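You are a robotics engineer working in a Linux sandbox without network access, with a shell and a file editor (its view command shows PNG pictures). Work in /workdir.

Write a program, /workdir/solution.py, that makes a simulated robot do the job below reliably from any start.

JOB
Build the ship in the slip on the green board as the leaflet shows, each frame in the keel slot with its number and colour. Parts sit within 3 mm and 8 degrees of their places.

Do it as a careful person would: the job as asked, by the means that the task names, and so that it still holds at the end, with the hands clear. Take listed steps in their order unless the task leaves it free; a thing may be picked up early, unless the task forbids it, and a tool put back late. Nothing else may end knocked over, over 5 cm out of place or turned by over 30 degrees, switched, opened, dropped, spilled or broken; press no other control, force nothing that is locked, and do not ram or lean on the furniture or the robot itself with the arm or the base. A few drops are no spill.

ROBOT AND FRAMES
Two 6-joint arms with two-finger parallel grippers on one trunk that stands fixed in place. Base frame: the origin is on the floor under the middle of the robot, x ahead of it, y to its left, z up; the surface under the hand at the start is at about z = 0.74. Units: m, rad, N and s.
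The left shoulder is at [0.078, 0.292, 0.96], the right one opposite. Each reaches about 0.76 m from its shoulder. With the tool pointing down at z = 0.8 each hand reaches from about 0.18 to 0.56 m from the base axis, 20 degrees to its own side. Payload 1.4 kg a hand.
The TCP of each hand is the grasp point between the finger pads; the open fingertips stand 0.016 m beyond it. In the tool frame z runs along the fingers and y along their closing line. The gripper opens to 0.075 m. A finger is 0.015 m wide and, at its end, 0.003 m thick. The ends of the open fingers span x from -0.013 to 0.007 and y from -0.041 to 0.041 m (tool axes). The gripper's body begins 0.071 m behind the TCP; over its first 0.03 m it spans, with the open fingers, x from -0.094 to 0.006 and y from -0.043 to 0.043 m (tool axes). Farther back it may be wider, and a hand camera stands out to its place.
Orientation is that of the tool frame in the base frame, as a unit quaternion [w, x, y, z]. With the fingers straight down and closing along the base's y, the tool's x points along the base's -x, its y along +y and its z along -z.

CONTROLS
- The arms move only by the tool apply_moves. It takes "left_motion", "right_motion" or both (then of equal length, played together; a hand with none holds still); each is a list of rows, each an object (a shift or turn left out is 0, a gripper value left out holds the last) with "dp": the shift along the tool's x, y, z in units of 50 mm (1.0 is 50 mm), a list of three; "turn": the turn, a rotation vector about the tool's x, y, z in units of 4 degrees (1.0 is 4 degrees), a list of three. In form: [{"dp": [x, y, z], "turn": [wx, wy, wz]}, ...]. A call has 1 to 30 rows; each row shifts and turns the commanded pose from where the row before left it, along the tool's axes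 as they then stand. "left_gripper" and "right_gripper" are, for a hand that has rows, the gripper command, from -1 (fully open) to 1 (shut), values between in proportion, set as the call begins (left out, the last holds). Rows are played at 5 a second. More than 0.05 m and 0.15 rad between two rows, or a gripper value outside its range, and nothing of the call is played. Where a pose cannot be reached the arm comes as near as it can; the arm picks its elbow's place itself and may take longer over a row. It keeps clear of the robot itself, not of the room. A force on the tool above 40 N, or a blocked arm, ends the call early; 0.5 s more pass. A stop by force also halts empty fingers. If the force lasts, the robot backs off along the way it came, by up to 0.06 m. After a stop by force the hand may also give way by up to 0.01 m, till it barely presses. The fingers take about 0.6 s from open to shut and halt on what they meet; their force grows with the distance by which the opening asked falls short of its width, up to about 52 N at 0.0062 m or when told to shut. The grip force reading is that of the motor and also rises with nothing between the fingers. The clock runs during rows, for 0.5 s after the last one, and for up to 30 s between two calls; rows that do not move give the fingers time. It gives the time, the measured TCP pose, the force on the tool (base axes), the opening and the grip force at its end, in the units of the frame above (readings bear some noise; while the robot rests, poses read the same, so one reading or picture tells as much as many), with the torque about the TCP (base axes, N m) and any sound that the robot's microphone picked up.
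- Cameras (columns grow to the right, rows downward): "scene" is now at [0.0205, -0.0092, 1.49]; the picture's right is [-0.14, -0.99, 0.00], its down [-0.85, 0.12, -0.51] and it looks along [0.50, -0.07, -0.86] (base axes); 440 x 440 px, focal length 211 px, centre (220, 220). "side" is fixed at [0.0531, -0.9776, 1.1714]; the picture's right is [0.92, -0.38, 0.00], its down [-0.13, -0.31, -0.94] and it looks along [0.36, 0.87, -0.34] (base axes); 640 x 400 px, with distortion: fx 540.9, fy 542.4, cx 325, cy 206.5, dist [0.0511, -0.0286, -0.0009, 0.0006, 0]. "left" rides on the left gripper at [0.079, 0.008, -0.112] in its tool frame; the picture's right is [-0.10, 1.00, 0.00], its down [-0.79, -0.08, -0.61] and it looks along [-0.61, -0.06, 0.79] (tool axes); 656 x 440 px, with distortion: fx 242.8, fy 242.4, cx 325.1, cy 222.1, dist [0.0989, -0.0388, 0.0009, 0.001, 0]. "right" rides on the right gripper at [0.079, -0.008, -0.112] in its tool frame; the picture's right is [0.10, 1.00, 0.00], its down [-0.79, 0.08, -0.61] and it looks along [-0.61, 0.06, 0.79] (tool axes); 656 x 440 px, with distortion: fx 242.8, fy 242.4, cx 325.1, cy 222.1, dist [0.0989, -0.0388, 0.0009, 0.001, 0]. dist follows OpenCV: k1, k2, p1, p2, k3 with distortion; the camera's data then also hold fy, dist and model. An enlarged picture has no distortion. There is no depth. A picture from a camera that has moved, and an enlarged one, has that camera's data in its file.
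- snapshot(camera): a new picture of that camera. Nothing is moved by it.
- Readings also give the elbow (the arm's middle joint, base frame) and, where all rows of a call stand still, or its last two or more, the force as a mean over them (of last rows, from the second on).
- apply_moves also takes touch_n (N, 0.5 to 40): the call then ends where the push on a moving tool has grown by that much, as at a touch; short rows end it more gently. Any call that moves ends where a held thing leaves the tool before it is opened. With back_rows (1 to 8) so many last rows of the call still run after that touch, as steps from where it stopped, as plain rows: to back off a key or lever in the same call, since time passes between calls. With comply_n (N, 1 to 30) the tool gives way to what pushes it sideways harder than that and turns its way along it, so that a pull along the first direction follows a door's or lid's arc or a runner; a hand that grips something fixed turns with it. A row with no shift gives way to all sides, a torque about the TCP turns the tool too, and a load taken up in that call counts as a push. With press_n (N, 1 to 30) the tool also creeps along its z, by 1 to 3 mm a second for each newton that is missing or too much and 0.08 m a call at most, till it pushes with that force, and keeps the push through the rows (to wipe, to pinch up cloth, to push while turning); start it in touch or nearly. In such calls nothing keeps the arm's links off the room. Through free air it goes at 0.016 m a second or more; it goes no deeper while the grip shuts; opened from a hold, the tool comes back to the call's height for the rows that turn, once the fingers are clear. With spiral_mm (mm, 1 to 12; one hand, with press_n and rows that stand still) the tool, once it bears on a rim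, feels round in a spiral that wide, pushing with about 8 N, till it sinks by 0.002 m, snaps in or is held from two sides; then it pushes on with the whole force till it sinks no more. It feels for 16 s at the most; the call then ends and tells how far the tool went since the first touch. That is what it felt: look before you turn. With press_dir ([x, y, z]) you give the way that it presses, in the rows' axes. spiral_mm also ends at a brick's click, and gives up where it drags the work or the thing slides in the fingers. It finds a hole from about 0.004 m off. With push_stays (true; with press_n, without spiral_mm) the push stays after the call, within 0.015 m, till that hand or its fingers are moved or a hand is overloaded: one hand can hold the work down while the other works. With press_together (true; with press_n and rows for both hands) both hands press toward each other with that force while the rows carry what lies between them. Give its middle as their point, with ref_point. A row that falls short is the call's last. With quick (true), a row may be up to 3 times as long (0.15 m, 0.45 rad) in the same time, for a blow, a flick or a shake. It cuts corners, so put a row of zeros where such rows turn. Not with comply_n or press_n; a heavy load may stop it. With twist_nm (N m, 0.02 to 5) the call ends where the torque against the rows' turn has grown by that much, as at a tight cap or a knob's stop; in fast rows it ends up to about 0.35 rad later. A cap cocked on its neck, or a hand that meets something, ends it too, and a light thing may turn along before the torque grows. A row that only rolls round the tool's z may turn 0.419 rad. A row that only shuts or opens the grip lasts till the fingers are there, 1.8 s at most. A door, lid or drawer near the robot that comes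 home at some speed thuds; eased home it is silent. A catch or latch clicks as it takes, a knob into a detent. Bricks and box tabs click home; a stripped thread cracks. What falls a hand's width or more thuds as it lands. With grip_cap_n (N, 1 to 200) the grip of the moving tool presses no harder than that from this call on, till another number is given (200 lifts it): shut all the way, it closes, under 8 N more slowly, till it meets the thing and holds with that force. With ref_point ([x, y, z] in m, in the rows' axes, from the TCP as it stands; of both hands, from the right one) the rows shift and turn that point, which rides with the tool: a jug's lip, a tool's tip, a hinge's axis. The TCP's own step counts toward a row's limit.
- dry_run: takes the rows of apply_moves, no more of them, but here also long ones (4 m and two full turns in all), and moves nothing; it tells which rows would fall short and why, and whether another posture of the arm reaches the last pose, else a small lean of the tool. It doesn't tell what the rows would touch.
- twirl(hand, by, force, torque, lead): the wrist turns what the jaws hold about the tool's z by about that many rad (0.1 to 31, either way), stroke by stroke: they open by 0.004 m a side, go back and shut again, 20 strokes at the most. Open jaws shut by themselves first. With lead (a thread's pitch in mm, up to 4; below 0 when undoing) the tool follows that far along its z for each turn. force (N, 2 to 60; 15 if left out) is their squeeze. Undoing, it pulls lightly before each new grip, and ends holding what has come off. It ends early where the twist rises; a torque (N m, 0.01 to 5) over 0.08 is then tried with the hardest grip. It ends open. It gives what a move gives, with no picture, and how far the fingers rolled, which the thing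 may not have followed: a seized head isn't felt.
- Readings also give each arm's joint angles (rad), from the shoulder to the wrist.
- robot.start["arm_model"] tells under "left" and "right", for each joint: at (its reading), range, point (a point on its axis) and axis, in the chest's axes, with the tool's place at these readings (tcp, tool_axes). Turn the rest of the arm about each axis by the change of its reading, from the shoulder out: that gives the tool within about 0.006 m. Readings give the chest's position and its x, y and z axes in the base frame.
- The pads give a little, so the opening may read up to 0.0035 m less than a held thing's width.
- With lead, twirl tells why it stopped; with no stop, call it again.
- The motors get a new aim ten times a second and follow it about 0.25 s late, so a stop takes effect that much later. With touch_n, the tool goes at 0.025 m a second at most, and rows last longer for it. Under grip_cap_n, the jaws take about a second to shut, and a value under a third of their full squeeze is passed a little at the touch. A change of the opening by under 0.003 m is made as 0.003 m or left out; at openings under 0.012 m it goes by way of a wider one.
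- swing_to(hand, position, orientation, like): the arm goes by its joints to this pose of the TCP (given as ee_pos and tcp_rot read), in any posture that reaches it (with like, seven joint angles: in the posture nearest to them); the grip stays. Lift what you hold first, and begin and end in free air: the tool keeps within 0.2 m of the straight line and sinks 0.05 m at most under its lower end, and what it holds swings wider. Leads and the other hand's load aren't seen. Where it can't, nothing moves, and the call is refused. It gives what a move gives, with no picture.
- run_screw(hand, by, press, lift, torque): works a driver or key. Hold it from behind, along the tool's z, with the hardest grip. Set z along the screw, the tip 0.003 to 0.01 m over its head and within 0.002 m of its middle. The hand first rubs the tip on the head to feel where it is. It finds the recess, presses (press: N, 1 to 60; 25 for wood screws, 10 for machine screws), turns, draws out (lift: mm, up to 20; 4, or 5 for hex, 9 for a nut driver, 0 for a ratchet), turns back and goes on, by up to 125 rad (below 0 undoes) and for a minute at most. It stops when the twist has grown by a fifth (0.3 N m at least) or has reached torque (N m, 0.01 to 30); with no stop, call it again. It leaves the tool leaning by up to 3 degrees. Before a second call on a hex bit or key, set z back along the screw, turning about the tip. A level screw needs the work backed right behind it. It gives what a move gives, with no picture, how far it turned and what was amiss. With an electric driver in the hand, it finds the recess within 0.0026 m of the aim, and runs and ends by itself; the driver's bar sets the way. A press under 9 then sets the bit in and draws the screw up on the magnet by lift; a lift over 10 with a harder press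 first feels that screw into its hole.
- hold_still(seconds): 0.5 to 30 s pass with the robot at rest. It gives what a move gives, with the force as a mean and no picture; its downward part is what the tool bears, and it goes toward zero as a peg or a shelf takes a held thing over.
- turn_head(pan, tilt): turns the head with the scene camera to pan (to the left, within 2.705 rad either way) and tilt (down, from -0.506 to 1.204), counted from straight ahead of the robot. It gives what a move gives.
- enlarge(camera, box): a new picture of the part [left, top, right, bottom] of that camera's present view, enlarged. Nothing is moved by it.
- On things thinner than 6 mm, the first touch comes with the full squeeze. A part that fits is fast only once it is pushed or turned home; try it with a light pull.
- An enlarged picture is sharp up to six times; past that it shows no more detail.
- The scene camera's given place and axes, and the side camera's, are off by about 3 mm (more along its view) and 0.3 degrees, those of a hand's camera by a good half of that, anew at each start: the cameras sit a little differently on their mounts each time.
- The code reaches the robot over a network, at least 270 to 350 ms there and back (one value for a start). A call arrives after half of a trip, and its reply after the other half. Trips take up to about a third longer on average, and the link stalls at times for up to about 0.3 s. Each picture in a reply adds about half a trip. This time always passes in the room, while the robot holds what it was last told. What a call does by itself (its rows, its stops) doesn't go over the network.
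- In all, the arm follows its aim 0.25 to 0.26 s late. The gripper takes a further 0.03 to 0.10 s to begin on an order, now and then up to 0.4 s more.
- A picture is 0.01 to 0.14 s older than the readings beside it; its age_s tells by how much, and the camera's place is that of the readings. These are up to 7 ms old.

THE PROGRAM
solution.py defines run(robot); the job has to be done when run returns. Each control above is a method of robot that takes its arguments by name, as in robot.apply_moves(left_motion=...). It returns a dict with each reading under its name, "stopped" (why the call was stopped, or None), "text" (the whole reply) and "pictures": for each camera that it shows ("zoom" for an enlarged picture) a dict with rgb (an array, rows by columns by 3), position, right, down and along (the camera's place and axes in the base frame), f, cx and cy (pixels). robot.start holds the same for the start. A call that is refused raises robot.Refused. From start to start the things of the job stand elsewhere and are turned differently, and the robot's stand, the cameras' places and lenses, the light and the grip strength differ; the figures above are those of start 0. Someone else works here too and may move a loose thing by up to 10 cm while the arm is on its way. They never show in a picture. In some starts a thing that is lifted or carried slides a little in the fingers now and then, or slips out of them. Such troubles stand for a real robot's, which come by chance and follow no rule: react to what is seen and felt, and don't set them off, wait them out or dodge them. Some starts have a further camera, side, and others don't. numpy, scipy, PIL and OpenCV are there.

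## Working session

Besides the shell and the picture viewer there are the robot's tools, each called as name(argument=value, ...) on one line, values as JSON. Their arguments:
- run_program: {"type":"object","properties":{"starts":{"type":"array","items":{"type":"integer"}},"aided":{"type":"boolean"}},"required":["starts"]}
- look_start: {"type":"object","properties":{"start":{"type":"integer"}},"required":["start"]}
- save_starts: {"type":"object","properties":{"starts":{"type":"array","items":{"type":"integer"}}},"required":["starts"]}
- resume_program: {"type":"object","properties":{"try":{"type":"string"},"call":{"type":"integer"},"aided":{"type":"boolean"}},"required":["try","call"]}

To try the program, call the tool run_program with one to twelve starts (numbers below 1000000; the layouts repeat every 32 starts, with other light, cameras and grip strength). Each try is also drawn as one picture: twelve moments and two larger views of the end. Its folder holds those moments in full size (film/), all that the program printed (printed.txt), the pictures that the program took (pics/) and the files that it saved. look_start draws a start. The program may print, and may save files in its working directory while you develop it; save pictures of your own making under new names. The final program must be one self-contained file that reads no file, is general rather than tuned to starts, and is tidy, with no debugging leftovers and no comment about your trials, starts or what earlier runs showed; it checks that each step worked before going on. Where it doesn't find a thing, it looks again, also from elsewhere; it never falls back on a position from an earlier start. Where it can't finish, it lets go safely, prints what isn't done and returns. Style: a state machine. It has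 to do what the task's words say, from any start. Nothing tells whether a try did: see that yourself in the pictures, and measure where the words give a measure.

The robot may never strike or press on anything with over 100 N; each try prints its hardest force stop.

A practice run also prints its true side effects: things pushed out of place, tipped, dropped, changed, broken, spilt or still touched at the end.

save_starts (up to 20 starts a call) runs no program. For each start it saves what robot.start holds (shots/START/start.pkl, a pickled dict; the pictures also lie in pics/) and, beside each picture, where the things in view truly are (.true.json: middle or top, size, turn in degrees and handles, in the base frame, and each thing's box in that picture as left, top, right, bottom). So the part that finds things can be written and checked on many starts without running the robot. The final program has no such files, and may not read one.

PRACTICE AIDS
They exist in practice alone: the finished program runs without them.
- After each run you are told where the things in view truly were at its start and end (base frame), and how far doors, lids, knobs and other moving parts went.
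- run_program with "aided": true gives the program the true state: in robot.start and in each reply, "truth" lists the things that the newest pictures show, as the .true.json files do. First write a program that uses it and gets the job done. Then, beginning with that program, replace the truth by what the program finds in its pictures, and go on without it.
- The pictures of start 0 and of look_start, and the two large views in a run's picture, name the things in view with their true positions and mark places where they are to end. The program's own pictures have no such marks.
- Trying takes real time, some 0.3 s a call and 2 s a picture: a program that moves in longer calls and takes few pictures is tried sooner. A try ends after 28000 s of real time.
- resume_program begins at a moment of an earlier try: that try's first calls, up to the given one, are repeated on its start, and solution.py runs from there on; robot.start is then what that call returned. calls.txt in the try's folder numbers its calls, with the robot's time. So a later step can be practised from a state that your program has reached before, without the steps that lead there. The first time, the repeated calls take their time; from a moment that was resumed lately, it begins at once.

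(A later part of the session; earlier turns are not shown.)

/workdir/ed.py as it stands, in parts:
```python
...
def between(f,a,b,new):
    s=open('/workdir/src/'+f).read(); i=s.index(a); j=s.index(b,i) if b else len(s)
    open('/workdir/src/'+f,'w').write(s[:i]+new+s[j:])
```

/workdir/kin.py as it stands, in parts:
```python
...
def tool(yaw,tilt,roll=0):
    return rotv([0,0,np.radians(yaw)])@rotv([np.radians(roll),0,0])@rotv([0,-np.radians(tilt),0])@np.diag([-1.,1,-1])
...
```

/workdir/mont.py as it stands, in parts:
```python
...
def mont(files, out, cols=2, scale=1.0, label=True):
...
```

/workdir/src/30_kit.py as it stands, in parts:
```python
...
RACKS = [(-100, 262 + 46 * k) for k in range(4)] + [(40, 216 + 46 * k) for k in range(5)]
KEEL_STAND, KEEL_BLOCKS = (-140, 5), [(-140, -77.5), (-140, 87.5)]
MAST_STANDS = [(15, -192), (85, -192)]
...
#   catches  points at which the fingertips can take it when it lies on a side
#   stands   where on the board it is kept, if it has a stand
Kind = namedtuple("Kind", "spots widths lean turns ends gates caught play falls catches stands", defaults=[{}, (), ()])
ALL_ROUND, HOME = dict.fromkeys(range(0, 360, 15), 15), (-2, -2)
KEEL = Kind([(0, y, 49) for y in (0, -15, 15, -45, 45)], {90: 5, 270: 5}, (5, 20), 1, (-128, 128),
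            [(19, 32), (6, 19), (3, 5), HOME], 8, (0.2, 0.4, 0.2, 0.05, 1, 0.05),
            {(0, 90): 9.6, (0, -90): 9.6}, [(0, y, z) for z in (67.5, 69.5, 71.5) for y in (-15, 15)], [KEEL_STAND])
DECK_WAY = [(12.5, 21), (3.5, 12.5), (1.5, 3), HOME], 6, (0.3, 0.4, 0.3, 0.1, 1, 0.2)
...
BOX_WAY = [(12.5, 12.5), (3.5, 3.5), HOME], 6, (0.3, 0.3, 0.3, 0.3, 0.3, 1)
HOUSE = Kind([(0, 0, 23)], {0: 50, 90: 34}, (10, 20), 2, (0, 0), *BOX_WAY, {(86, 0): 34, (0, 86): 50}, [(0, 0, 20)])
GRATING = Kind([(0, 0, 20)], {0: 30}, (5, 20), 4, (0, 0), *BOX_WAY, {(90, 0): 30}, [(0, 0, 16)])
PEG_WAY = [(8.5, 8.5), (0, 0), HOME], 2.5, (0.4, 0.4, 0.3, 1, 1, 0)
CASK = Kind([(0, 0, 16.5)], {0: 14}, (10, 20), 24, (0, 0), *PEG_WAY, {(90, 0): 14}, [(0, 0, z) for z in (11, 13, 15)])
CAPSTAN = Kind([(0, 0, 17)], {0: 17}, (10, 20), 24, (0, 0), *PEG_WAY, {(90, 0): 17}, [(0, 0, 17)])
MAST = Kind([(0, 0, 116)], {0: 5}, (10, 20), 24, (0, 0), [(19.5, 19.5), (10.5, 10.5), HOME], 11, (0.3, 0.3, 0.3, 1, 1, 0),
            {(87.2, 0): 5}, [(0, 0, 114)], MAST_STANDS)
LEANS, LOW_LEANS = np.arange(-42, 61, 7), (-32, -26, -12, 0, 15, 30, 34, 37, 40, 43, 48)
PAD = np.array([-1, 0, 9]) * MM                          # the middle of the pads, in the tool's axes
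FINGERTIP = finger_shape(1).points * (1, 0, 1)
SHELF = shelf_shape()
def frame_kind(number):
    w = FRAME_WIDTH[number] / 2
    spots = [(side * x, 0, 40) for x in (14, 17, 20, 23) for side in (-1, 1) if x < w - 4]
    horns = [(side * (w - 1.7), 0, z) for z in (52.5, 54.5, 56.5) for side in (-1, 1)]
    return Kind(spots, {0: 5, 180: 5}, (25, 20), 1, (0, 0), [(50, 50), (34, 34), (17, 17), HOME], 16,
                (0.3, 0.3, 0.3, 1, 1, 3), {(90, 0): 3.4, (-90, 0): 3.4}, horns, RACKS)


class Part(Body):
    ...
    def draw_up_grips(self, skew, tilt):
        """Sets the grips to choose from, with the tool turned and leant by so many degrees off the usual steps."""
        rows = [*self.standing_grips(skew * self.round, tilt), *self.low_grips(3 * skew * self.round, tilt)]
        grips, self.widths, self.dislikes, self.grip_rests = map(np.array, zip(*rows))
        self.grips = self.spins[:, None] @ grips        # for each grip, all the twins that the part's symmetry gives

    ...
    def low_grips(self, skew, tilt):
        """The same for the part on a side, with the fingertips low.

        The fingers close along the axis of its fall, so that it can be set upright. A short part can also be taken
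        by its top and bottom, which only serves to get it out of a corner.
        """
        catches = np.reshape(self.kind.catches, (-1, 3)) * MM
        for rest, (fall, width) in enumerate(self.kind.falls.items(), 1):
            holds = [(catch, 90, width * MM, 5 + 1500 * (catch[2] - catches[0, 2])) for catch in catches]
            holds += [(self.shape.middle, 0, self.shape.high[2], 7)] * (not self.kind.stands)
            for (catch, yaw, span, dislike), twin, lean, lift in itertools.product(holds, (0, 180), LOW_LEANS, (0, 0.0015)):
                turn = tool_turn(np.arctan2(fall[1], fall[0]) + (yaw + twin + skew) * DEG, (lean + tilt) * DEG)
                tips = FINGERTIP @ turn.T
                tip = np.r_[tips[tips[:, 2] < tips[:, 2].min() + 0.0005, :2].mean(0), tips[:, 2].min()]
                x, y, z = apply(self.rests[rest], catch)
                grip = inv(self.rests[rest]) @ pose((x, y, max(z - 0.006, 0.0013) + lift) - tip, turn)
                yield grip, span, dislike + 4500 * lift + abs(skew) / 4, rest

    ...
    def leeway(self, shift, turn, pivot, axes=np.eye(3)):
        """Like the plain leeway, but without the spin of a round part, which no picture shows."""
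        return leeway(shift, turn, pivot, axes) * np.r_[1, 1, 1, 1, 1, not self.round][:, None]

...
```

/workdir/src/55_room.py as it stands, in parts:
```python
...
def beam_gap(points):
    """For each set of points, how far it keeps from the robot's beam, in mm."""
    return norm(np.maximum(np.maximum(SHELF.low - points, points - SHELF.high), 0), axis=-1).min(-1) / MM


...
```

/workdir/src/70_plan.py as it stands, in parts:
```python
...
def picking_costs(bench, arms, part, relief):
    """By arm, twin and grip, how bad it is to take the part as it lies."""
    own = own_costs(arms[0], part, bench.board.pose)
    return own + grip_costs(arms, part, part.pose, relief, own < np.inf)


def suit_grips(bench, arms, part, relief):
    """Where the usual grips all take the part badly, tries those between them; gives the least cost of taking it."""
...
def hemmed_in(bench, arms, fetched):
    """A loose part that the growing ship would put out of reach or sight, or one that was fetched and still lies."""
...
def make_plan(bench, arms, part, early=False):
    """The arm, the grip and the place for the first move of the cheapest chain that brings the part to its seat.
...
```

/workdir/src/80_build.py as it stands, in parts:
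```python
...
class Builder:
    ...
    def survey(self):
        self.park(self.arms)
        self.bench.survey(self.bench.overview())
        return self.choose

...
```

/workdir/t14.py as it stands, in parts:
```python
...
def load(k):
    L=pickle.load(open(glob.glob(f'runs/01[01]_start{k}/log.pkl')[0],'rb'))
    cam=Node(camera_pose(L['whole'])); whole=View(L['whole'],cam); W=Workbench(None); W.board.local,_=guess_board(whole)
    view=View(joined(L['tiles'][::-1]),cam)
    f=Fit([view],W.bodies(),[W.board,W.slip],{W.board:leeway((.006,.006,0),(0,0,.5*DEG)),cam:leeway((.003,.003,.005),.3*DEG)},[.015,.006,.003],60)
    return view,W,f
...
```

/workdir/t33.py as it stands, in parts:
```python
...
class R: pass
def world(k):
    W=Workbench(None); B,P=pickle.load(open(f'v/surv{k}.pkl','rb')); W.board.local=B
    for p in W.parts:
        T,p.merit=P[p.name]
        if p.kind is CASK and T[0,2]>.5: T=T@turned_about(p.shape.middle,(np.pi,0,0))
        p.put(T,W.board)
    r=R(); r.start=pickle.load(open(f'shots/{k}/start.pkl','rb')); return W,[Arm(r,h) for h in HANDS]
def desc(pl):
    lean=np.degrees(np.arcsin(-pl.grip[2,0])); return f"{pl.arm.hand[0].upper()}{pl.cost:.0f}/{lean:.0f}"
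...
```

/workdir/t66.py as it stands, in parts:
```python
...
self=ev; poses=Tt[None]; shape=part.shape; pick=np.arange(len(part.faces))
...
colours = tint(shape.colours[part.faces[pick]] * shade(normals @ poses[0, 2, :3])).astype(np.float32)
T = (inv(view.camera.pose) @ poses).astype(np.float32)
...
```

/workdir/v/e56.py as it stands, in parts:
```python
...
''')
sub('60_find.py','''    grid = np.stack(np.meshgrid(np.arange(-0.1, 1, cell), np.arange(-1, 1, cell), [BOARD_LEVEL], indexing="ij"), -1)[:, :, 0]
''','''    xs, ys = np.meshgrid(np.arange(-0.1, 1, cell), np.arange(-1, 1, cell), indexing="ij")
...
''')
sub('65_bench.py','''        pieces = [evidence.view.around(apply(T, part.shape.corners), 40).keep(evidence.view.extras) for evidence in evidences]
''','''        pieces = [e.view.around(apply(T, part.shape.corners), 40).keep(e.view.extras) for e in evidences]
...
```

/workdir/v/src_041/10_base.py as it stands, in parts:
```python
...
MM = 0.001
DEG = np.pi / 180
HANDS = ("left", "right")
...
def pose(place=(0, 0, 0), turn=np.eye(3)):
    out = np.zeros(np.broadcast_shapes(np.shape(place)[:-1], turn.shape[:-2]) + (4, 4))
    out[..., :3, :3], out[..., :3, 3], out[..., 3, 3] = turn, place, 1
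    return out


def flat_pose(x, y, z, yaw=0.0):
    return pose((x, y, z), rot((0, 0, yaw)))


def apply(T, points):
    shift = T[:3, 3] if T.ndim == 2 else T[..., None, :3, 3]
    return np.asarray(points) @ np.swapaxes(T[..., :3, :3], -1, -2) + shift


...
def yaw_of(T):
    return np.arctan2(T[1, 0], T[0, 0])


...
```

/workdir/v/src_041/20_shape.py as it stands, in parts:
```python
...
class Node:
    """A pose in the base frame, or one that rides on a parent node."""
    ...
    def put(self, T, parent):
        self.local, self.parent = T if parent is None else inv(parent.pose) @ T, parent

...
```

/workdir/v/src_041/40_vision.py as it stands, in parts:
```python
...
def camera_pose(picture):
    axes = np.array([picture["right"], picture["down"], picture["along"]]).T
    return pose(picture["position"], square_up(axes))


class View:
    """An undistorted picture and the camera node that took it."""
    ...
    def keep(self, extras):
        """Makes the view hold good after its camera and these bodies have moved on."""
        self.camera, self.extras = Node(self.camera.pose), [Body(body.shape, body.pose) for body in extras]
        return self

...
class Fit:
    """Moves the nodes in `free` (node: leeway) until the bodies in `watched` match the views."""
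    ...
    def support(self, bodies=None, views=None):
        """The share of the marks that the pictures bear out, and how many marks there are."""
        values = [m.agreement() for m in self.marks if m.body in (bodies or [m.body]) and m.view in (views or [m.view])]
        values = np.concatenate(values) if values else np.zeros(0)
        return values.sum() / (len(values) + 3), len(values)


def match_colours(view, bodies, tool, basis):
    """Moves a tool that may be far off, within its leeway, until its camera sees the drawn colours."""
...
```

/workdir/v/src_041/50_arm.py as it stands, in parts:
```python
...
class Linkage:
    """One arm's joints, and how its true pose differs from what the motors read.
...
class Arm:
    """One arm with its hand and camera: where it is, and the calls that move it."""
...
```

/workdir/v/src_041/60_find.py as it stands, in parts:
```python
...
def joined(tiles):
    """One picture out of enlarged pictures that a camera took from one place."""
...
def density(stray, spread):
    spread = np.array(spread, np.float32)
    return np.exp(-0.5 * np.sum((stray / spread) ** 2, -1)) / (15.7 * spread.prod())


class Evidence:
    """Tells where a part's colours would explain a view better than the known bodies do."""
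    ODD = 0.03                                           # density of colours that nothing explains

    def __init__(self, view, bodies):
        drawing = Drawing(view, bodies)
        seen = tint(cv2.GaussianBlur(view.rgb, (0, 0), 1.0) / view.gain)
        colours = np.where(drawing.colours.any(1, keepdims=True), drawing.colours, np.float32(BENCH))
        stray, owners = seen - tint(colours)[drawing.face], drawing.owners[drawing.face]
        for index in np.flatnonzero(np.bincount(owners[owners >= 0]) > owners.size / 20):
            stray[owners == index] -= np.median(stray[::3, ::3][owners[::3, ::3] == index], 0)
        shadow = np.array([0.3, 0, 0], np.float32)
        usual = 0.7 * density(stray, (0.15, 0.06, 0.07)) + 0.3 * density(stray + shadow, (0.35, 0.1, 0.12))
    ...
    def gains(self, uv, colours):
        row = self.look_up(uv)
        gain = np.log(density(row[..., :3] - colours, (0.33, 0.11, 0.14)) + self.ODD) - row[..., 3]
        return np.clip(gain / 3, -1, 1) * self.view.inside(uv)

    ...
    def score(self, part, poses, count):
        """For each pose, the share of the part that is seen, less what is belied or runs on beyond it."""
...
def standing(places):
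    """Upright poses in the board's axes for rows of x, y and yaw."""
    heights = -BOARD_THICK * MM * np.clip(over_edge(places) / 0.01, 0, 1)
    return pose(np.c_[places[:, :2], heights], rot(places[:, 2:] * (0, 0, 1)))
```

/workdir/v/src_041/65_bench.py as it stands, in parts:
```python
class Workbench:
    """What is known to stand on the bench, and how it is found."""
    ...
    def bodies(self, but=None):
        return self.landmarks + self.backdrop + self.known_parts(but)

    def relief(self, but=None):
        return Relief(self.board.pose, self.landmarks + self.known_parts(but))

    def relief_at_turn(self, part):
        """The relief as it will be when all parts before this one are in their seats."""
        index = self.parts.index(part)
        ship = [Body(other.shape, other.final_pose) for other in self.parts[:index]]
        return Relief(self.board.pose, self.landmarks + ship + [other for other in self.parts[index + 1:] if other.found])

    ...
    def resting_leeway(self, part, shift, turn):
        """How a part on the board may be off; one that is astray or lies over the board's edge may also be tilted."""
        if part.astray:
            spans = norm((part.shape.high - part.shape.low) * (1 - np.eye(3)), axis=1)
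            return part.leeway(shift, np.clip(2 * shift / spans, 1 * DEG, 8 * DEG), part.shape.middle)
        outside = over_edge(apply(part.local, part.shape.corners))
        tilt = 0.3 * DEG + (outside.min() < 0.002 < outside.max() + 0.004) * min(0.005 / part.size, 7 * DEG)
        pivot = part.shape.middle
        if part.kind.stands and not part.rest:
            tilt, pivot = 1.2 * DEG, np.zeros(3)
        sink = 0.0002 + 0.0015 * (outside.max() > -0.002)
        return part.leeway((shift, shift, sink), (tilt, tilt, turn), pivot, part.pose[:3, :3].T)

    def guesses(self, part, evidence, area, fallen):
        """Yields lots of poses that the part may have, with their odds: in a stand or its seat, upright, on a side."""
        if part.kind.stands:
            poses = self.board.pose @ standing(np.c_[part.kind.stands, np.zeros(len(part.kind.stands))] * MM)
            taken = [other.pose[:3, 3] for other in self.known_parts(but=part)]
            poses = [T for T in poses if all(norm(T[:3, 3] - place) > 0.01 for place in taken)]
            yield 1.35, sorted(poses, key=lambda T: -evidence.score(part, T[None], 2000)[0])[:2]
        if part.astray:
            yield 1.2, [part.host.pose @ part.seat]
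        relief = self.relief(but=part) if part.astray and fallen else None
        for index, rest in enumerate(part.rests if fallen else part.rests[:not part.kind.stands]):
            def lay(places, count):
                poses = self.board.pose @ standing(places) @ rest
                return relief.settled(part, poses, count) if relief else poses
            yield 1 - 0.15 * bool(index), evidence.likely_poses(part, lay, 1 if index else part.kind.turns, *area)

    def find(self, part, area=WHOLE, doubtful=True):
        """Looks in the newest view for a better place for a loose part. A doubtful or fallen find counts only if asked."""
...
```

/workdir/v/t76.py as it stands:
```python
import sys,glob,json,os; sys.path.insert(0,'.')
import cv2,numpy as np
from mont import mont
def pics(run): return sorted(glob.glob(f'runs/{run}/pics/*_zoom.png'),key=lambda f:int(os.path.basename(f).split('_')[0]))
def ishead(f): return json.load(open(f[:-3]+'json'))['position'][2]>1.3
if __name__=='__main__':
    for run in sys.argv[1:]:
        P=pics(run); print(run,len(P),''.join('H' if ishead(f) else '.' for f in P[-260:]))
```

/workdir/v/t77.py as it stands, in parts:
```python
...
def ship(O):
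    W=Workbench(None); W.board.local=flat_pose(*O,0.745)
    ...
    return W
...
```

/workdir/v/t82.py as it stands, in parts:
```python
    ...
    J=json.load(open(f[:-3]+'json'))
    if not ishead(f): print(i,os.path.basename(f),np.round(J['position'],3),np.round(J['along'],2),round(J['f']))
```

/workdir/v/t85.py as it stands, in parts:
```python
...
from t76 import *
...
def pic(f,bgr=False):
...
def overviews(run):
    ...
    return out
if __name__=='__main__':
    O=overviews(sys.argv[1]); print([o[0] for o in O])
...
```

```bash
cd /workdir; (OMP_NUM_THREADS=1 python3 t33.py 18 16 7 6 > v/o1.txt 2>&1 &) ; cat > v/t86.py <<'EOF'
import sys; sys.path.insert(0,'.'); sys.path.insert(0,'v')
from t33 import *
from t85 import *
# the dropped capstan of start 103
W,arms=world(7); p=W.parts[16]
O=overviews('041_start103'); D=[pic(f) for f in O[1][2]]
for d in D:
    for k in ('position','right','down','along'): d[k]=np.array(d[k])
cam=Node(camera_pose(D[0])); V=View(joined(D),cam)
p.merit=0; p.astray=True
Fit([V],W.bodies(),[W.board,W.slip],{cam:leeway((0.003,0.003,0.005),0.3*DEG)},[0.015,0.006,0.003],60); W.head=cam
W.survey(V); print(p.merit,p.middle,p.pose[:3,2],p.rest)
p.merit=2
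for k in range(4):
    t=time.time(); q=hemmed_in(W,arms,[p]*k); print(q and q.name,time.time()-t)
    if q is not p: break
    pl=make_plan(W,arms,p,True); print(desc(pl),pl.width,pl.place.local[:3,3],pl.place.local[:3,2],time.time()-t)
    p.put(pl.place.host.pose@pl.place.local,pl.place.host); p.astray=False
    if not p.rest: p.local=flat_pose(*p.local[:2,3],0,yaw_of(p.local))
EOF
OMP_NUM_THREADS=1 python3 v/t86.py; sleep 45; cat v/o1.txt
```

```text
0.9896187185999314 [ 0.41 -0.25  0.75] [-0.17  0.99  0.03] 1
capstan 6.738176345825195
R67/75 0.017 [-0.07 -0.04  0.01] [ 0. -1.  0.] 74.9283139705658
capstan 1.4666645526885986
R27/-50 0.017 [-0.07 -0.16  0.  ] [ 0.   -0.31  0.95] 7.0096940994262695
None 1.4586286544799805
18 19s [early far cask L18/28 to [0.34 0.   0.74] [0. 0. 1.]] [early near cask R28/-21 to [ 0.34 -0.24  0.74] [0. 0. 1.]] 9s keel:R4/35 f1:L2/35 f2:L2/28 f3:L2/28 f4:L2/35 f5:L2/35 f6:L3/42 f7:L3/42 f8:L4/49 f9:L10/56 aft deck:R9/35 fore deck:R6/14 deckhouse:L6/-14 grating:R6/-21 far cask:R6/35 near cask:R5/28 capstan:R4/21 aft mast:R4/42 fore mast:R3/35
16 26s 4s keel:L3/7 f1:L4/7 f2:L2/28 f3:L4/7 f4:L2/28 f5:L4/7 f6:L2/28 f7:L5/7 f8:L2/28 f9:L2/28 aft deck:R2/14 fore deck:R2/7 deckhouse:R23/-35>L3/21 grating:R28/-26>R4/7 far cask:R4/14 near cask:L4/21 capstan:R3/-0 aft mast:R2/28 fore mast:R1/14
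7 29s [early capstan R22/-28 to [ 0.28 -0.29  0.74] [0. 0. 1.]] 6s keel:R3/7 f1:L4/7 f2:L2/28 f3:L4/7 f4:L2/28 f5:L8/14 f6:L2/28 f7:L14/7>>L3/28 f8:L6/42 f9:R3/35 aft deck:R2/7 fore deck:R2/7 deckhouse:R18/-21>L2/7 grating:R7/-28 far cask:R4/7 near cask:L4/14 capstan:R3/-0 aft mast:R1/14 fore mast:R1/7
6 16s [early near cask R16/28 to [0.37 0.04 0.74] [0. 0. 1.]] 6s keel:R2/21 f1:L2/28 f2:L2/28 f3:L2/28 f4:L2/28 f5:L2/28 f6:L2/35 f7:L4/35 f8:L3/42 f9:L5/49 aft deck:R13/42 fore deck:R2/7 deckhouse:L3/21 grating:R5/7 far cask:L6/35 near cask:R4/14 capstan:R3/-0 aft mast:R3/35 fore mast:R2/21
```

```bash
cd /workdir; cat > v/t87.py <<'EOF'
import sys; sys.path.insert(0,'.'); sys.path.insert(0,'v')
from t33 import *
rng=np.random.default_rng(5)
for k,idx in ((18,15),(16,12),(16,13),(7,12)):
    out=[]
    for rep in range(6):
        W,arms=world(k); p=W.parts[idx]
        for a in arms:
            e=rng.normal(0,0.8,18)*Linkage.DOUBT; e[6:9]=rng.normal(0,0.004,3); e[15:]=np.abs(e[15:]); a.linkage.error=e
        rel=W.relief(but=p) if k==18 else W.relief_at_turn(p)
        p.draw_up_grips(0,0); c0=picking_costs(W,arms,p,rel).min()
        c=suit_grips(W,arms,p,rel); C=picking_costs(W,arms,p,rel); i=np.unravel_index(np.argmin(C),C.shape); T=p.pose@p.grips[i[1],i[2]]
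        g=beam_gap(apply(T,np.linspace(PAD,arms[i[0]].camera.local[:3,3],40)[4:]))
        out.append(f'{c0:.0f}>{c:.0f} gap{g:.0f}')
    print(k,p.name,out,flush=True)
EOF
(OMP_NUM_THREADS=1 python3 v/t87.py > v/o1.txt 2>&1 &)
cat > v/t88.py <<'EOF'
import sys; sys.path.insert(0,'.'); sys.path.insert(0,'v')
from t85 import *
from t77 import ship
def npic(f):
    d=pic(f)
    for k in ('position','right','down','along'): d[k]=np.array(d[k])
    return d
def scene():
    W=ship((0.47,0.015)); p=W.parts[18]
    O=overviews('041_start119'); D=[npic(f) for f in O[1][2]]
    cam=Node(camera_pose(D[0])); V=View(joined(D),cam)
    p.seated=False; p.merit=0; p.astray=True; p.put(pose((0.53,-0.12,0.9)),W.board)
    Fit([V],W.bodies(),[W.board,W.slip],{cam:leeway((0.003,0.003,0.005),0.3*DEG),W.slip:leeway((0.003,0.003,0),(0,0,0.5*DEG))},[0.015,0.006,0.003],100); W.head=cam
    return W,p,V
if __name__=='__main__':
    W,p,V=scene()
    v0=W.verify
    def verify(part,T,ev,b):
        s0=ev[0].score(part,T[None],2000)[0]
        m,T2=v0(part,T,ev,b); print('  cand',apply(T,part.shape.middle)/MM,T[:3,2],f'score {s0:.2f} ->',f'{m:.2f}',apply(T2,part.shape.middle)/MM,T2[:3,2]); return m,T2
    W.verify=verify
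    W.survey(V); print(p.merit,p.middle,p.pose[:3,2],p.rest)
    P=pics('041_start119'); F=[f for f in P[303:325] if json.load(open(f[:-3]+'json'))['f']>240]
    mont(F,'v/m.png',4,0.6)
EOF
OMP_NUM_THREADS=1 python3 v/t88.py; sleep 30; cat v/o1.txt
```

```text
  cand [ 485.  -177.   815.5] [0. 0. 1.] score -0.85 -> 0.00 [ 484.88 -177.41  815.5 ] [-0. -0.  1.]
  cand [ 555.  -177.   815.5] [0. 0. 1.] score -1.00 -> 0.00 [ 555.08 -176.69  815.5 ] [-0. -0.  1.]
  cand [470.05 -66.61 895.3 ] [0. 0. 1.] score -1.02 -> 0.00 [471.07 -67.61 896.2 ] [ 0.01 -0.01  1.  ]
  cand [ 485.  -177.   815.5] [0. 0. 1.] score -0.85 -> 0.00 [ 484.92 -177.24  815.5 ] [0. 0. 1.]
  cand [ 555.  -177.   815.5] [0. 0. 1.] score -1.00 -> 0.00 [ 555.11 -176.62  815.5 ] [0. 0. 1.]
  cand [470.05 -66.61 895.3 ] [0. 0. 1.] score -1.02 -> 0.00 [470.58 -67.41 895.78] [ 0. -0.  1.]
  cand [598.18 -20.01 814.7 ] [ 0.21 -0.04  0.98] score 0.78 -> 0.00 [597.66 -20.2  814.22] [ 0.21 -0.04  0.98]
  cand [607.75 -16.53 810.41] [ 0.15 -0.05  0.99] score 0.75 -> 0.00 [607.74 -18.26 810.49] [ 0.15 -0.05  0.99]
  cand [603.43 -24.81 810.41] [ 0.15 -0.05  0.99] score 0.66 -> 0.00 [603.12 -25.05 810.08] [ 0.15 -0.07  0.99]
  cand [432.87 -39.12 862.91] [0.07 0.32 0.94] score 0.58 -> 0.00 [431.74 -39.39 862.14] [0.06 0.31 0.95]
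  cand [612.51 -21.86 810.41] [ 0.15 -0.05  0.99] score 0.59 -> 0.00 [611.92 -20.94 809.88] [ 0.16 -0.05  0.99]
  cand [642.21 -63.26 789.17] [ 0.   -1.    0.08] score 0.61 -> 0.00 [641.78 -63.04 788.88] [ 0.   -1.    0.08]
  cand [640.26 -52.12 787.69] [0.08 0.98 0.18] score 0.58 -> 0.00 [638.06 -51.2  785.54] [0.04 0.99 0.15]
  cand [651.1  -69.52 804.22] [-0.07 -1.   -0.05] score 0.59 -> 0.00 [652.36 -67.1  805.07] [-0.09 -0.99 -0.07]
  cand [640.16 -64.9  788.15] [0.11 0.97 0.21] score 0.52 -> 0.00 [639.12 -63.04 787.12] [0.08 0.98 0.18]
  cand [641.79 -54.59 789.28] [-0.08 -0.99 -0.08] score 0.54 -> 0.00 [643.81 -51.88 790.41] [-0.06 -1.   -0.07]
0 [ 0.53 -0.12  0.97] [0. 0. 1.] 0
18 near cask ['14>12 gap465', '14>14 gap465', '14>12 gap465', '14>14 gap465', '14>14 gap465', '24>24 gap464']
16 deckhouse ['9>9 gap17', '9>9 gap17', '9>9 gap17', '9>9 gap17', '9>9 gap17', '9>9 gap17']
16 grating ['20>18 gap16', '20>18 gap16', '20>18 gap16', '20>18 gap16', '20>18 gap16', '20>18 gap16']
```

View /workdir/v/m.png

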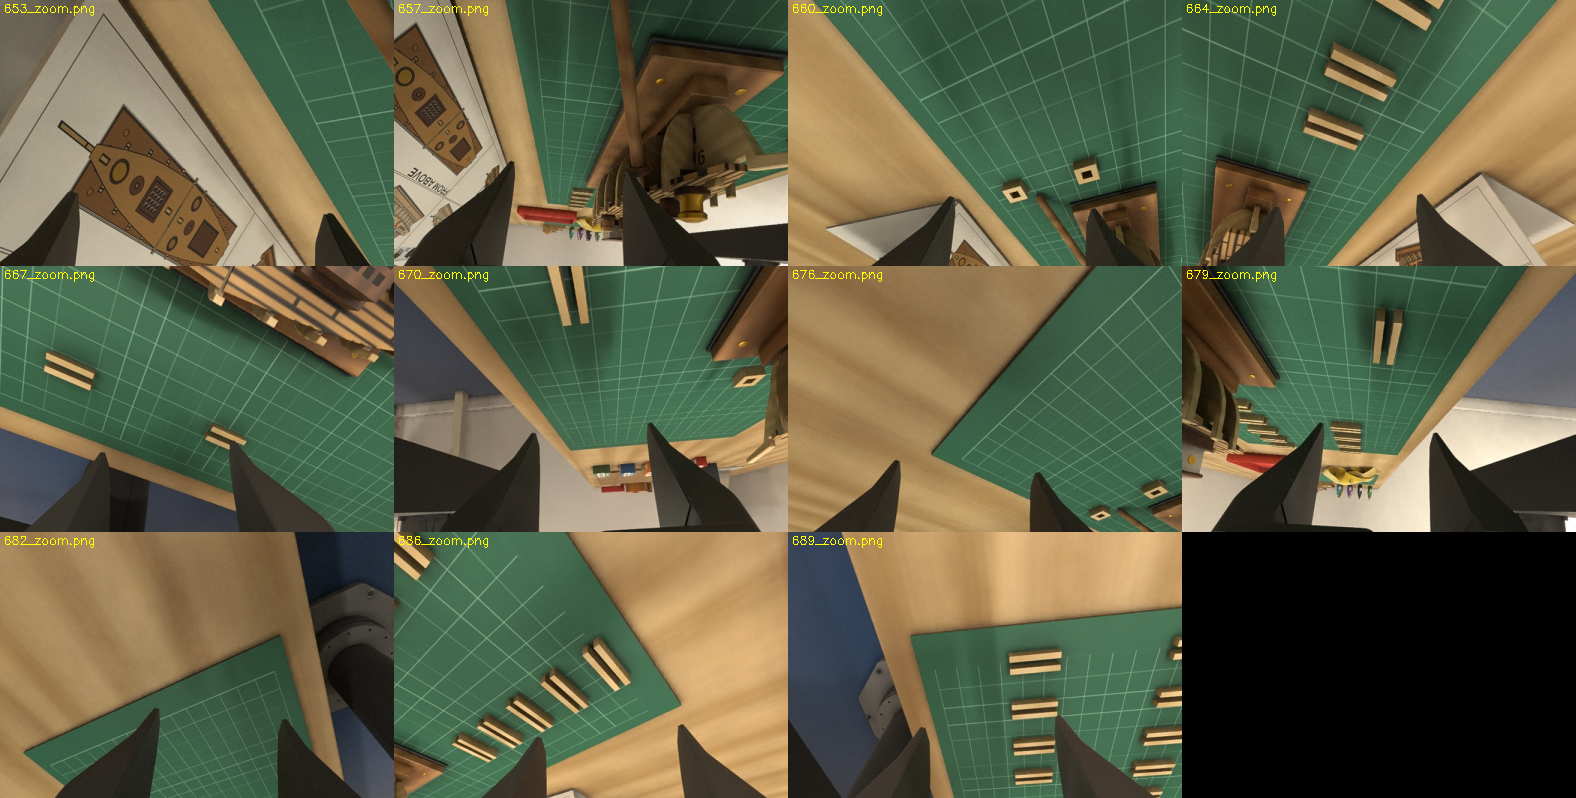

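```bash
cd /workdir; cat v/o1.txt | tail -1; grep -n "def bench_shape" -B1 -A6 src/30_kit.py; grep -n "class Drawing" -A48 src/40_vision.py; grep -n "def loft" -A16 src/20_shape.py
```

```text
7 deckhouse ['4>4 gap18', '4>4 gap18', '4>4 gap18', '4>4 gap18', '4>4 gap18', '4>4 gap18']
41-
42:def bench_shape():
43-    """The bench's top, with a patch of no known colour where the leaflet stands."""
44-    shape = Shape().box((-235, 500), (-1000, 1000), (-40, -BOARD_THICK), BENCH)
45-    return shape.box((140, 500), (-280, 280), (-BOARD_THICK, 0.5 - BOARD_THICK), UNKNOWN).done()
46-
47-
48-def slip_shape():
90:class Drawing:
91-    """Bodies as a view should show them: per pixel the face, and per face its colour and body."""
92-
93-    def __init__(self, view, bodies):
94-        self.view = view
95-        self.nearness = np.zeros((view.height, view.width), np.float32)
96-        self.face = np.zeros((view.height, view.width), np.int32)
97-        colours, owners = [np.zeros((1, 3))], [[-1]]
98-        to_camera, count = inv(view.camera.pose), 1
99-        for index, body in enumerate(bodies + view.extras):
100-            T, shape = body.pose, body.shape
101-            self.paint(shape, to_camera @ T, count)
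102-            colours.append(shape.colours * shade(shape.normals @ T[2, :3]))
103-            owners.append([index] * len(shape.normals))
104-            count += len(shape.normals)
105-        self.colours, self.owners = np.vstack(colours).astype(np.float32), np.concatenate(owners)
106-        if view.gain is None:
107-            view.gain = self.exposure()
108-
109-    def paint(self, shape, T, offset):
110-        view, first = self.view, shape.first[:-1]
111-        seen, normals = apply(T, shape.points), shape.normals @ T[:3, :3].T
112-        plane = np.sum(seen[first] * normals, 1)
113-        uv = view.pixels(seen)
114-        near, far = np.minimum.reduceat(seen[:, 2], first), np.maximum.reduceat(seen[:, 2], first)
115-        low, high = np.minimum.reduceat(uv, first), np.maximum.reduceat(uv, first)
116-        size = np.array([view.width, view.height])
117-        shown = (plane < -1e-6) & (far > 0.02) & (((high >= 0) & (low < size)).all(1) | (near < 0.02))
118-        for k in np.flatnonzero(shown):
119-            span = slice(shape.first[k], shape.first[k + 1])
120-            if near[k] < 0.02:
121-                loops = [view.pixels(cut_near(loop)) for loop in np.split(seen[span], shape.cuts[k])]
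122-                loops = [loop for loop in loops if len(loop)]
123-                low[k], high[k] = np.vstack(loops).min(0), np.vstack(loops).max(0)
124-            else:
125-                loops = np.split(uv[span], shape.cuts[k]) if len(shape.cuts[k]) else [uv[span]]
126-            x0, y0 = max(int(low[k, 0]), 0), max(int(low[k, 1]), 0)
127-            x1, y1 = min(int(high[k, 0]) + 2, view.width), min(int(high[k, 1]) + 2, view.height)
128-            if x1 <= x0 or y1 <= y0:
129-                continue
130-            mask = np.zeros((y1 - y0, x1 - x0), np.uint8)
131-            cv2.fillPoly(mask, [np.rint((loop - (x0, y0)) * 8).astype(np.int32) for loop in loops], 1, shift=3)
132-            a, b, c = (normals[k] / plane[k]).tolist()
133-            xs = (np.arange(x0, x1, dtype=np.float32) - float(view.centre[0])) * (a / view.f)
134-            ys = (np.arange(y0, y1, dtype=np.float32) - float(view.centre[1])) * (b / view.f) + c
135-            nearness = np.clip(xs + ys[:, None], float(1 / far[k]), float(1 / max(near[k], 0.02)))
136-            front = (nearness > self.nearness[y0:y1, x0:x1]) & mask.view(bool)
137-            np.copyto(self.nearness[y0:y1, x0:x1], nearness, where=front)
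138-            np.copyto(self.face[y0:y1, x0:x1], offset + k, where=front)
52:    def loft(self, rings, colours):
53-        """A body through a row of convex rings that have equally many corners."""
54-        rings, colours = np.asarray(rings, float), np.broadcast_to(colours, (len(rings) - 1, 3))
55-        centres = rings.mean(1)
56-        ahead = np.roll(rings, -1, 1)
57-        normals = unit(np.cross(ahead[1:] - rings[:-1], rings[1:] - ahead[:-1]))
58-        normals *= np.sign(np.sum(normals * (rings[:-1] - centres[:-1, None]), 2, keepdims=True))
59-        caps = unit(centres[[0, -1]] - centres[[1, -2]]) * (0, 0, 1)
60-        for ring, cap, colour in zip(rings[[0, -1]], caps, colours[[0, -1]]):
61-            self.face([ring], cap, colour)
62-        for j, k in np.ndindex(normals.shape[:2]):
63-            self.face([[rings[j, k], ahead[j, k], ahead[j + 1, k], rings[j + 1, k]]], normals[j, k], colours[j])
64-            self.edge(rings[j, k], rings[j + 1, k], normals[j, k], normals[j, k - 1])
65-            self.edge(rings[j, k], ahead[j, k], normals[j, k], normals[j - 1, k] if j else caps[0])
66-        return self
67-
68-    def lathe(self, profile, colours, centre=(0, 0), sides=24):
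```

```bash
cd /workdir; grep -n "UNKNOWN" src/*.py | cut -c1-160; cat > v/e58.py <<'EOF'
import sys; sys.path.insert(0,'.'); from ed import *
sub('60_find.py','''        self.view = view
        self.table = np.dstack([seen, np.log(usual + self.ODD), drawing.nearness]).reshape(-1, 5)
''','''        self.view, self.unknown = view, ~drawing.colours.any(1)[drawing.face].ravel()
        self.table = np.dstack([seen, np.log(usual + self.ODD), drawing.nearness]).reshape(-1, 5)

    def wary(self):
        """The same, but nothing speaks for a part where the background is unknown: the leaflet shows parts too."""
        other = copy.copy(self)
        other.table = self.table.copy()
        other.table[self.unknown, 3] = np.log(density(np.zeros(3), self.SPREAD))
        return other
''')
sub('60_find.py','''    ODD = 0.03                                           # density of colours that nothing explains
''','''    ODD = 0.03                                           # density of colours that nothing explains
    SPREAD = 0.33, 0.11, 0.14                            # of a part's tint
''')
sub('60_find.py','colours, (0.33, 0.11, 0.14)) + self.ODD)','colours, self.SPREAD) + self.ODD)')
sub('65_bench.py','''        for index, rest in enumerate(part.rests if fallen else part.rests[:not part.kind.stands]):
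''','''        rests = list(enumerate(part.rests if fallen else part.rests[:not part.kind.stands]))
        for evidence, (index, rest) in itertools.product([evidence.wary()] * part.astray + [evidence], rests):
''')
EOF
python3 v/e58.py; grep -n "^import\|^from" src/10_base.py; time OMP_NUM_THREADS=1 python3 v/t88.py
```

```text
src/30_kit.py:9:BRASS, DULL_BRASS, UNKNOWN = (215, 175, 55), (135, 120, 25), (0, 0, 0)
src/30_kit.py:45:    return shape.box((140, 500), (-280, 280), (-BOARD_THICK, 0.5 - BOARD_THICK), UNKNOWN).done()
1:import copy
2:import itertools
3:from collections import namedtuple
5:import cv2
6:import numpy as np
7:from numpy.linalg import inv, norm
8:from scipy.spatial.transform import Rotation
  cand [ 485.  -177.   815.5] [0. 0. 1.] score -0.85 -> 0.00 [ 484.88 -177.41  815.5 ] [-0. -0.  1.]
  cand [ 555.  -177.   815.5] [0. 0. 1.] score -1.00 -> 0.00 [ 555.08 -176.69  815.5 ] [-0. -0.  1.]
  cand [470.05 -66.61 895.3 ] [0. 0. 1.] score -1.02 -> 0.00 [471.07 -67.61 896.2 ] [ 0.01 -0.01  1.  ]
  cand [ 485.  -177.   815.5] [0. 0. 1.] score -0.85 -> 0.00 [ 484.92 -177.24  815.5 ] [0. 0. 1.]
  cand [ 555.  -177.   815.5] [0. 0. 1.] score -1.00 -> 0.00 [ 555.11 -176.62  815.5 ] [0. 0. 1.]
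  cand [470.05 -66.61 895.3 ] [0. 0. 1.] score -1.02 -> 0.00 [470.58 -67.41 895.78] [ 0. -0.  1.]
  cand [433.28 -38.6  862.87] [0.12 0.31 0.94] score 0.52 -> 0.00 [434.26 -38.1  863.46] [0.12 0.32 0.94]
  cand [427.59 -23.92 892.28] [-0.22 -0.05  0.97] score 0.47 -> 0.00 [427.57 -23.48 892.35] [-0.2  -0.05  0.98]
  cand [421.69  92.09 817.59] [-0.17 -0.1   0.98] score 0.32 -> 0.00 [421.43  92.14 817.49] [-0.16 -0.08  0.98]
  cand [422.35 -78.12 825.45] [-0.21 -0.07  0.97] score 0.33 -> 0.00 [422.01 -79.23 825.34] [-0.23 -0.08  0.97]
  cand [427.29 -31.68 892.25] [-0.38  0.1   0.92] score 0.27 -> 0.72 [426.64 -32.07 891.93] [-0.36  0.08  0.93]
  cand [ 545.24 -106.74  755.57] [-0.01  1.   -0.05] score 0.54 -> 1.00 [ 547.65 -106.69  757.5 ] [-0.    1.   -0.05]
  cand [ 550.54 -103.14  752.76] [-0.02 -1.    0.06] score 0.49 -> 0.00 [ 550.69 -104.5   753.29] [ 0.01 -1.    0.09]
  cand [ 493.96 -120.81  831.16] [-0.18  0.96  0.23] score 0.42 -> 0.79 [ 495.05 -121.79  832.16] [-0.2   0.95  0.22]
  cand [545.5  -91.32 753.37] [-0.12  0.99  0.02] score 0.43 -> 0.87 [548.3  -91.97 755.69] [-0.08  1.    0.06]
  cand [ 548.4  -126.87  756.03] [ 0.04  1.   -0.07] score 0.38 -> 0.67 [ 549.21 -128.    756.98] [ 0.03  1.   -0.07]
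  cand [610.68 -12.84 810.41] [ 0.15 -0.05  0.99] score 0.71 -> 0.00 [610.97 -11.09 810.59] [ 0.15 -0.06  0.99]
  cand [604.08 -23.55 810.41] [ 0.15 -0.05  0.99] score 0.62 -> 0.00 [603.27 -24.71 809.69] [ 0.14 -0.07  0.99]
  cand [598.64  -9.49 814.81] [ 0.19 -0.05  0.98] score 0.53 -> 0.00 [598.54 -10.4  814.67] [ 0.19 -0.05  0.98]
  cand [428.15 -29.95 892.62] [-0.33  0.14  0.93] score 0.50 -> 0.00 [430.01 -28.96 893.96] [-0.3   0.14  0.94]
  cand [603.   -87.91 810.41] [ 0.14 -0.07  0.99] score 0.43 -> 0.00 [604.06 -85.28 810.96] [ 0.14 -0.06  0.99]
  cand [638.44 -68.62 784.08] [-0.05 -1.   -0.02] score 0.64 -> 0.00 [636.17 -66.7  781.83] [-0.07 -1.   -0.03]
  cand [637.92 -68.51 783.34] [-0.01  1.    0.05] score 0.58 -> 0.98 [635.57 -69.23 781.25] [0.02 1.   0.07]
  cand [640.06 -51.48 786.94] [0.05 0.99 0.15] score 0.58 -> 0.00 [637.86 -51.81 784.99] [0.04 0.99 0.14]
  cand [637.64 -75.89 783.52] [0.02 1.   0.09] score 0.56 -> 0.92 [634.99 -76.01 781.21] [0.01 1.   0.08]
  cand [648.93 -62.75 800.24] [-0.08 -0.99 -0.07] score 0.57 -> 0.00 [647.81 -62.69 799.17] [-0.08 -0.99 -0.07]
0.8529145921702902 [ 0.55 -0.11  0.76] [-0.    1.   -0.05] 1
real	0m22.904s
user	0m22.711s
sys	0m0.172s
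```

```bash
cd /workdir; python3 - <<'EOF'
from dev import *
for p in Workbench(None).parts[12:]: print(p.name,p.shape.low/MM,p.shape.high/MM,p.shape.middle/MM)
EOF
cat > v/e59.py <<'EOF'
import sys; sys.path.insert(0,'.'); from ed import *
sub('65_bench.py','''        rests = list(enumerate(part.rests if fallen else part.rests[:not part.kind.stands]))
        for evidence, (index, rest) in itertools.product([evidence.wary()] * part.astray + [evidence], rests):
''','''        for index, rest in enumerate(part.rests if fallen else part.rests[:not part.kind.stands]):
''')
sub('65_bench.py','''        if part.astray:
            yield 1.2, [part.host.pose @ part.seat]
''','''        if part.astray:
            yield 1.2, [part.host.pose @ part.seat]
            evidence = evidence.wary()
''')
sub('30_kit.py','''#   stands   where on the board it is kept, if it has a stand
Kind = namedtuple("Kind", "spots widths lean turns ends gates caught play falls catches stands", defaults=[{}, (), ()])
''','''#   rescues  further holds on the lying part, to get it out of a corner: the z, the tool's direction and the width
#   stands   where on the board it is kept, if it has a stand
Kind = namedtuple("Kind", "spots widths lean turns ends gates caught play falls catches rescues stands",
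                  defaults=[{}, (), (), ()])
''')
sub('30_kit.py','for y in (-15, 15)], [KEEL_STAND])','for y in (-15, 15)], (), [KEEL_STAND])')
sub('30_kit.py','horns, RACKS)','horns, (), RACKS)')
between('30_kit.py','HOUSE = Kind(','LEANS, LOW_LEANS','''HOUSE = Kind([(0, 0, 23)], {0: 50, 90: 34}, (10, 20), 2, (0, 0), *BOX_WAY,
             {(86, 0): 34, (0, 86): 50}, [(0, 0, 20)], [(14, 0, 28)])
GRATING = Kind([(0, 0, 20)], {0: 30}, (5, 20), 4, (0, 0), *BOX_WAY, {(90, 0): 30}, [(0, 0, 16)], [(10, 0, 20)])
PEG_WAY = [(8.5, 8.5), (0, 0), HOME], 2.5, (0.4, 0.4, 0.3, 1, 1, 0)
CASK = Kind([(0, 0, 16.5)], {0: 14}, (10, 20), 24, (0, 0), *PEG_WAY,
            {(90, 0): 14}, [(0, 0, z) for z in (11, 13, 15)], [(10, 0, 20)])
CAPSTAN = Kind([(0, 0, 17)], {0: 17}, (10, 20), 24, (0, 0), *PEG_WAY, {(90, 0): 17}, [(0, 0, 17)], [(11, 0, 22)])
MAST = Kind([(0, 0, 116)], {0: 5}, (10, 20), 24, (0, 0), [(19.5, 19.5), (10.5, 10.5), HOME], 11, (0.3, 0.3, 0.3, 1, 1, 0),
            {(87.2, 0): 5}, [(0, 0, 114)], [(z, 90, 8) for z in (12, 40, 75)], MAST_STANDS)
''')
sub('30_kit.py','''        """The same for the part on a side, with the fingertips low.

        The fingers close along the axis of its fall, so that it can be set upright. A short part can also be taken
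        by its top and bottom, which only serves to get it out of a corner.
        """
''','''        """The same for the part on a side, with the fingertips low. To right it, they close along the axis of its fall."""
''')
sub('30_kit.py','''            holds += [(self.shape.middle, 0, self.shape.high[2], 7)] * (not self.kind.stands)
''','''            holds += [((0, 0, z * MM), yaw, span * MM, 10) for z, yaw, span in self.kind.rescues]
''')
EOF
python3 v/e59.py; cat > v/t89.py <<'EOF'
import sys; sys.path.insert(0,'.'); sys.path.insert(0,'v')
import t88; from t88 import *
from t33 import R,desc
W,p,V=scene(); t=time.time(); W.survey(V); print(p.merit,p.middle,p.pose[:3,2],p.rest,time.time()-t)
r=R(); r.start=pickle.load(open('shots/119/start.pkl','rb')); arms=[Arm(r,h) for h in HANDS]
for k in range(4):
    t=time.time(); pl=make_plan(W,arms,p); print(desc(pl),pl.width,apply(pl.grip,PAD)/MM,pl.place.local[:3,3],pl.place.local[:3,2],time.time()-t,flush=True)
    if pl.place.host is p.host: break
    p.put(pl.place.host.pose@pl.place.local,pl.place.host); p.astray=False
EOF
time OMP_NUM_THREADS=1 python3 v/t89.py
```

```text
deckhouse [-17.1 -25.    0. ] [17.1 25.  29. ] [ 0.   0.  14.5]
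grating [-15.1 -15.1   0. ] [15.1 15.1 21. ] [ 0.   0.  10.5]
far cask [-7.23 -7.23  0.  ] [ 7.23  7.23 20.  ] [ 0.  0. 10.]
near cask [-7.23 -7.23  0.  ] [ 7.23  7.23 20.  ] [ 0.  0. 10.]
capstan [-8.57 -8.57  0.  ] [ 8.57  8.57 22.  ] [ 0.  0. 11.]
aft mast [-9.08 -9.08  0.  ] [  9.08   9.08 141.  ] [ 0.   0.  70.5]
fore mast [-9.08 -9.08  0.  ] [  9.08   9.08 141.  ] [ 0.   0.  70.5]
0.934984083067371 [ 0.51 -0.12  0.81] [-0.32  0.86  0.39] 1 10.987061738967896
R12/-39 0.008 [ 1.25  4.67 40.61] [ 0.   -0.01  0.  ] [0. 0. 1.] 5.459886312484741
real	0m19.465s
user	0m19.098s
sys	0m0.207s
```

```bash
cd /workdir; sed -i 's/\[(14, 0, 28)\]/[(14, 0, 29)]/; s/\[(10, 0, 20)\])$/[(10, 0, 20)])/' src/30_kit.py; sed -i '/^GRATING/s/\[(10, 0, 20)\]/[(10, 0, 21)]/' src/30_kit.py; grep -n "^GRATING\|(14, 0" src/30_kit.py; cat > v/t89.py <<'EOF'
import sys; sys.path.insert(0,'.'); sys.path.insert(0,'v')
import t88; from t88 import *
from t33 import R,desc
W,p,V=scene()
r=R(); r.start=pickle.load(open('shots/119/start.pkl','rb')); arms=[Arm(r,h) for h in HANDS]
if sys.argv[1]=='plan':
    p.put(W.board.pose@standing(np.array([[0.0775,-0.1217,np.pi]]))[0]@p.rests[1],W.board); p.merit=2; print(p.middle,p.pose[:3,2])
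    for k in range(4):
        t=time.time(); pl=make_plan(W,arms,p); print(desc(pl),pl.width,apply(pl.grip,PAD)/MM,(p.pose@pl.grip)[:3,2],pl.place.host is p.host,pl.place.local[:3,3],pl.place.local[:3,2],time.time()-t,flush=True)
        if pl.place.host is p.host: break
        p.put(pl.place.host.pose@pl.place.local,pl.place.host); p.astray=False
else:
    t=time.time(); W.survey(V); print(p.merit,p.middle,p.pose[:3,2],p.rest,time.time()-t)
    arm=arms[1]
    for f in arm.fingers: f.local=pose((0,np.sign(f.local[1,3])*0.0375,0))
    for n,spot in ((657,(0.07,-0.02)),(660,(0.07,-0.22))):
        d=npic(f'runs/041_start119/pics/{n}_zoom.png'); d2=npic(f'runs/041_start119/pics/{n+1}_zoom.png')
        arm.tool.local=camera_pose(d)@inv(arm.camera.local); v,v2=View(d,arm.camera),View(d2,arm.camera)
        bodies=W.bodies(but=p)+arm.fingers
        match_colours(v2,bodies,arm.tool,leeway(0.01,4*DEG))
        fit=Fit([v2,v],bodies,W.landmarks+W.parts[:18],{arm.tool:leeway(0.004,1*DEG)},[0.01,0.004,0.002,0.001],100); print('fit',fit.support())
        W.views.append(v.keep(arm.fingers)); t=time.time(); W.find(p,(np.array(spot),W.PATCH)); print(n,p.merit,p.middle,p.pose[:3,2],time.time()-t,flush=True)
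EOF
(OMP_NUM_THREADS=1 python3 v/t89.py plan > v/o1.txt 2>&1 &); OMP_NUM_THREADS=1 python3 v/t89.py find; sleep 20; cat v/o1.txt
```

```text
187:             {(86, 0): 34, (0, 86): 50}, [(0, 0, 20)], [(14, 0, 29)])
188:GRATING = Kind([(0, 0, 20)], {0: 30}, (5, 20), 4, (0, 0), *BOX_WAY, {(90, 0): 30}, [(0, 0, 16)], [(10, 0, 21)])
0.8146437563789272 [ 0.55 -0.11  0.76] [-0.01  1.   -0.06] 1 11.051020383834839
fit (np.float64(0.0887532659835713), 2154)
657 0.0 [ 0.55 -0.11  0.76] [-0.    1.   -0.07] 3.829219102859497
fit (np.float64(0.8024254674455136), 1245)
660 0.0 [ 0.55 -0.11  0.76] [-0.    1.   -0.07] 3.4105889797210693
[ 0.55 -0.11  0.75] [0.   1.   0.05]
R33/59 0.005 [  0.     3.45 116.17] [ 0.    0.56 -0.83] False [-0.18 -0.2   0.  ] [ 0.71 -0.71  0.05] 10.66026258468628
R9/55 0.005 [  0.     1.59 114.71] [-0.37  0.37 -0.85] True [ 0.   -0.01  0.  ] [0. 0. 1.] 1.7903122901916504
```

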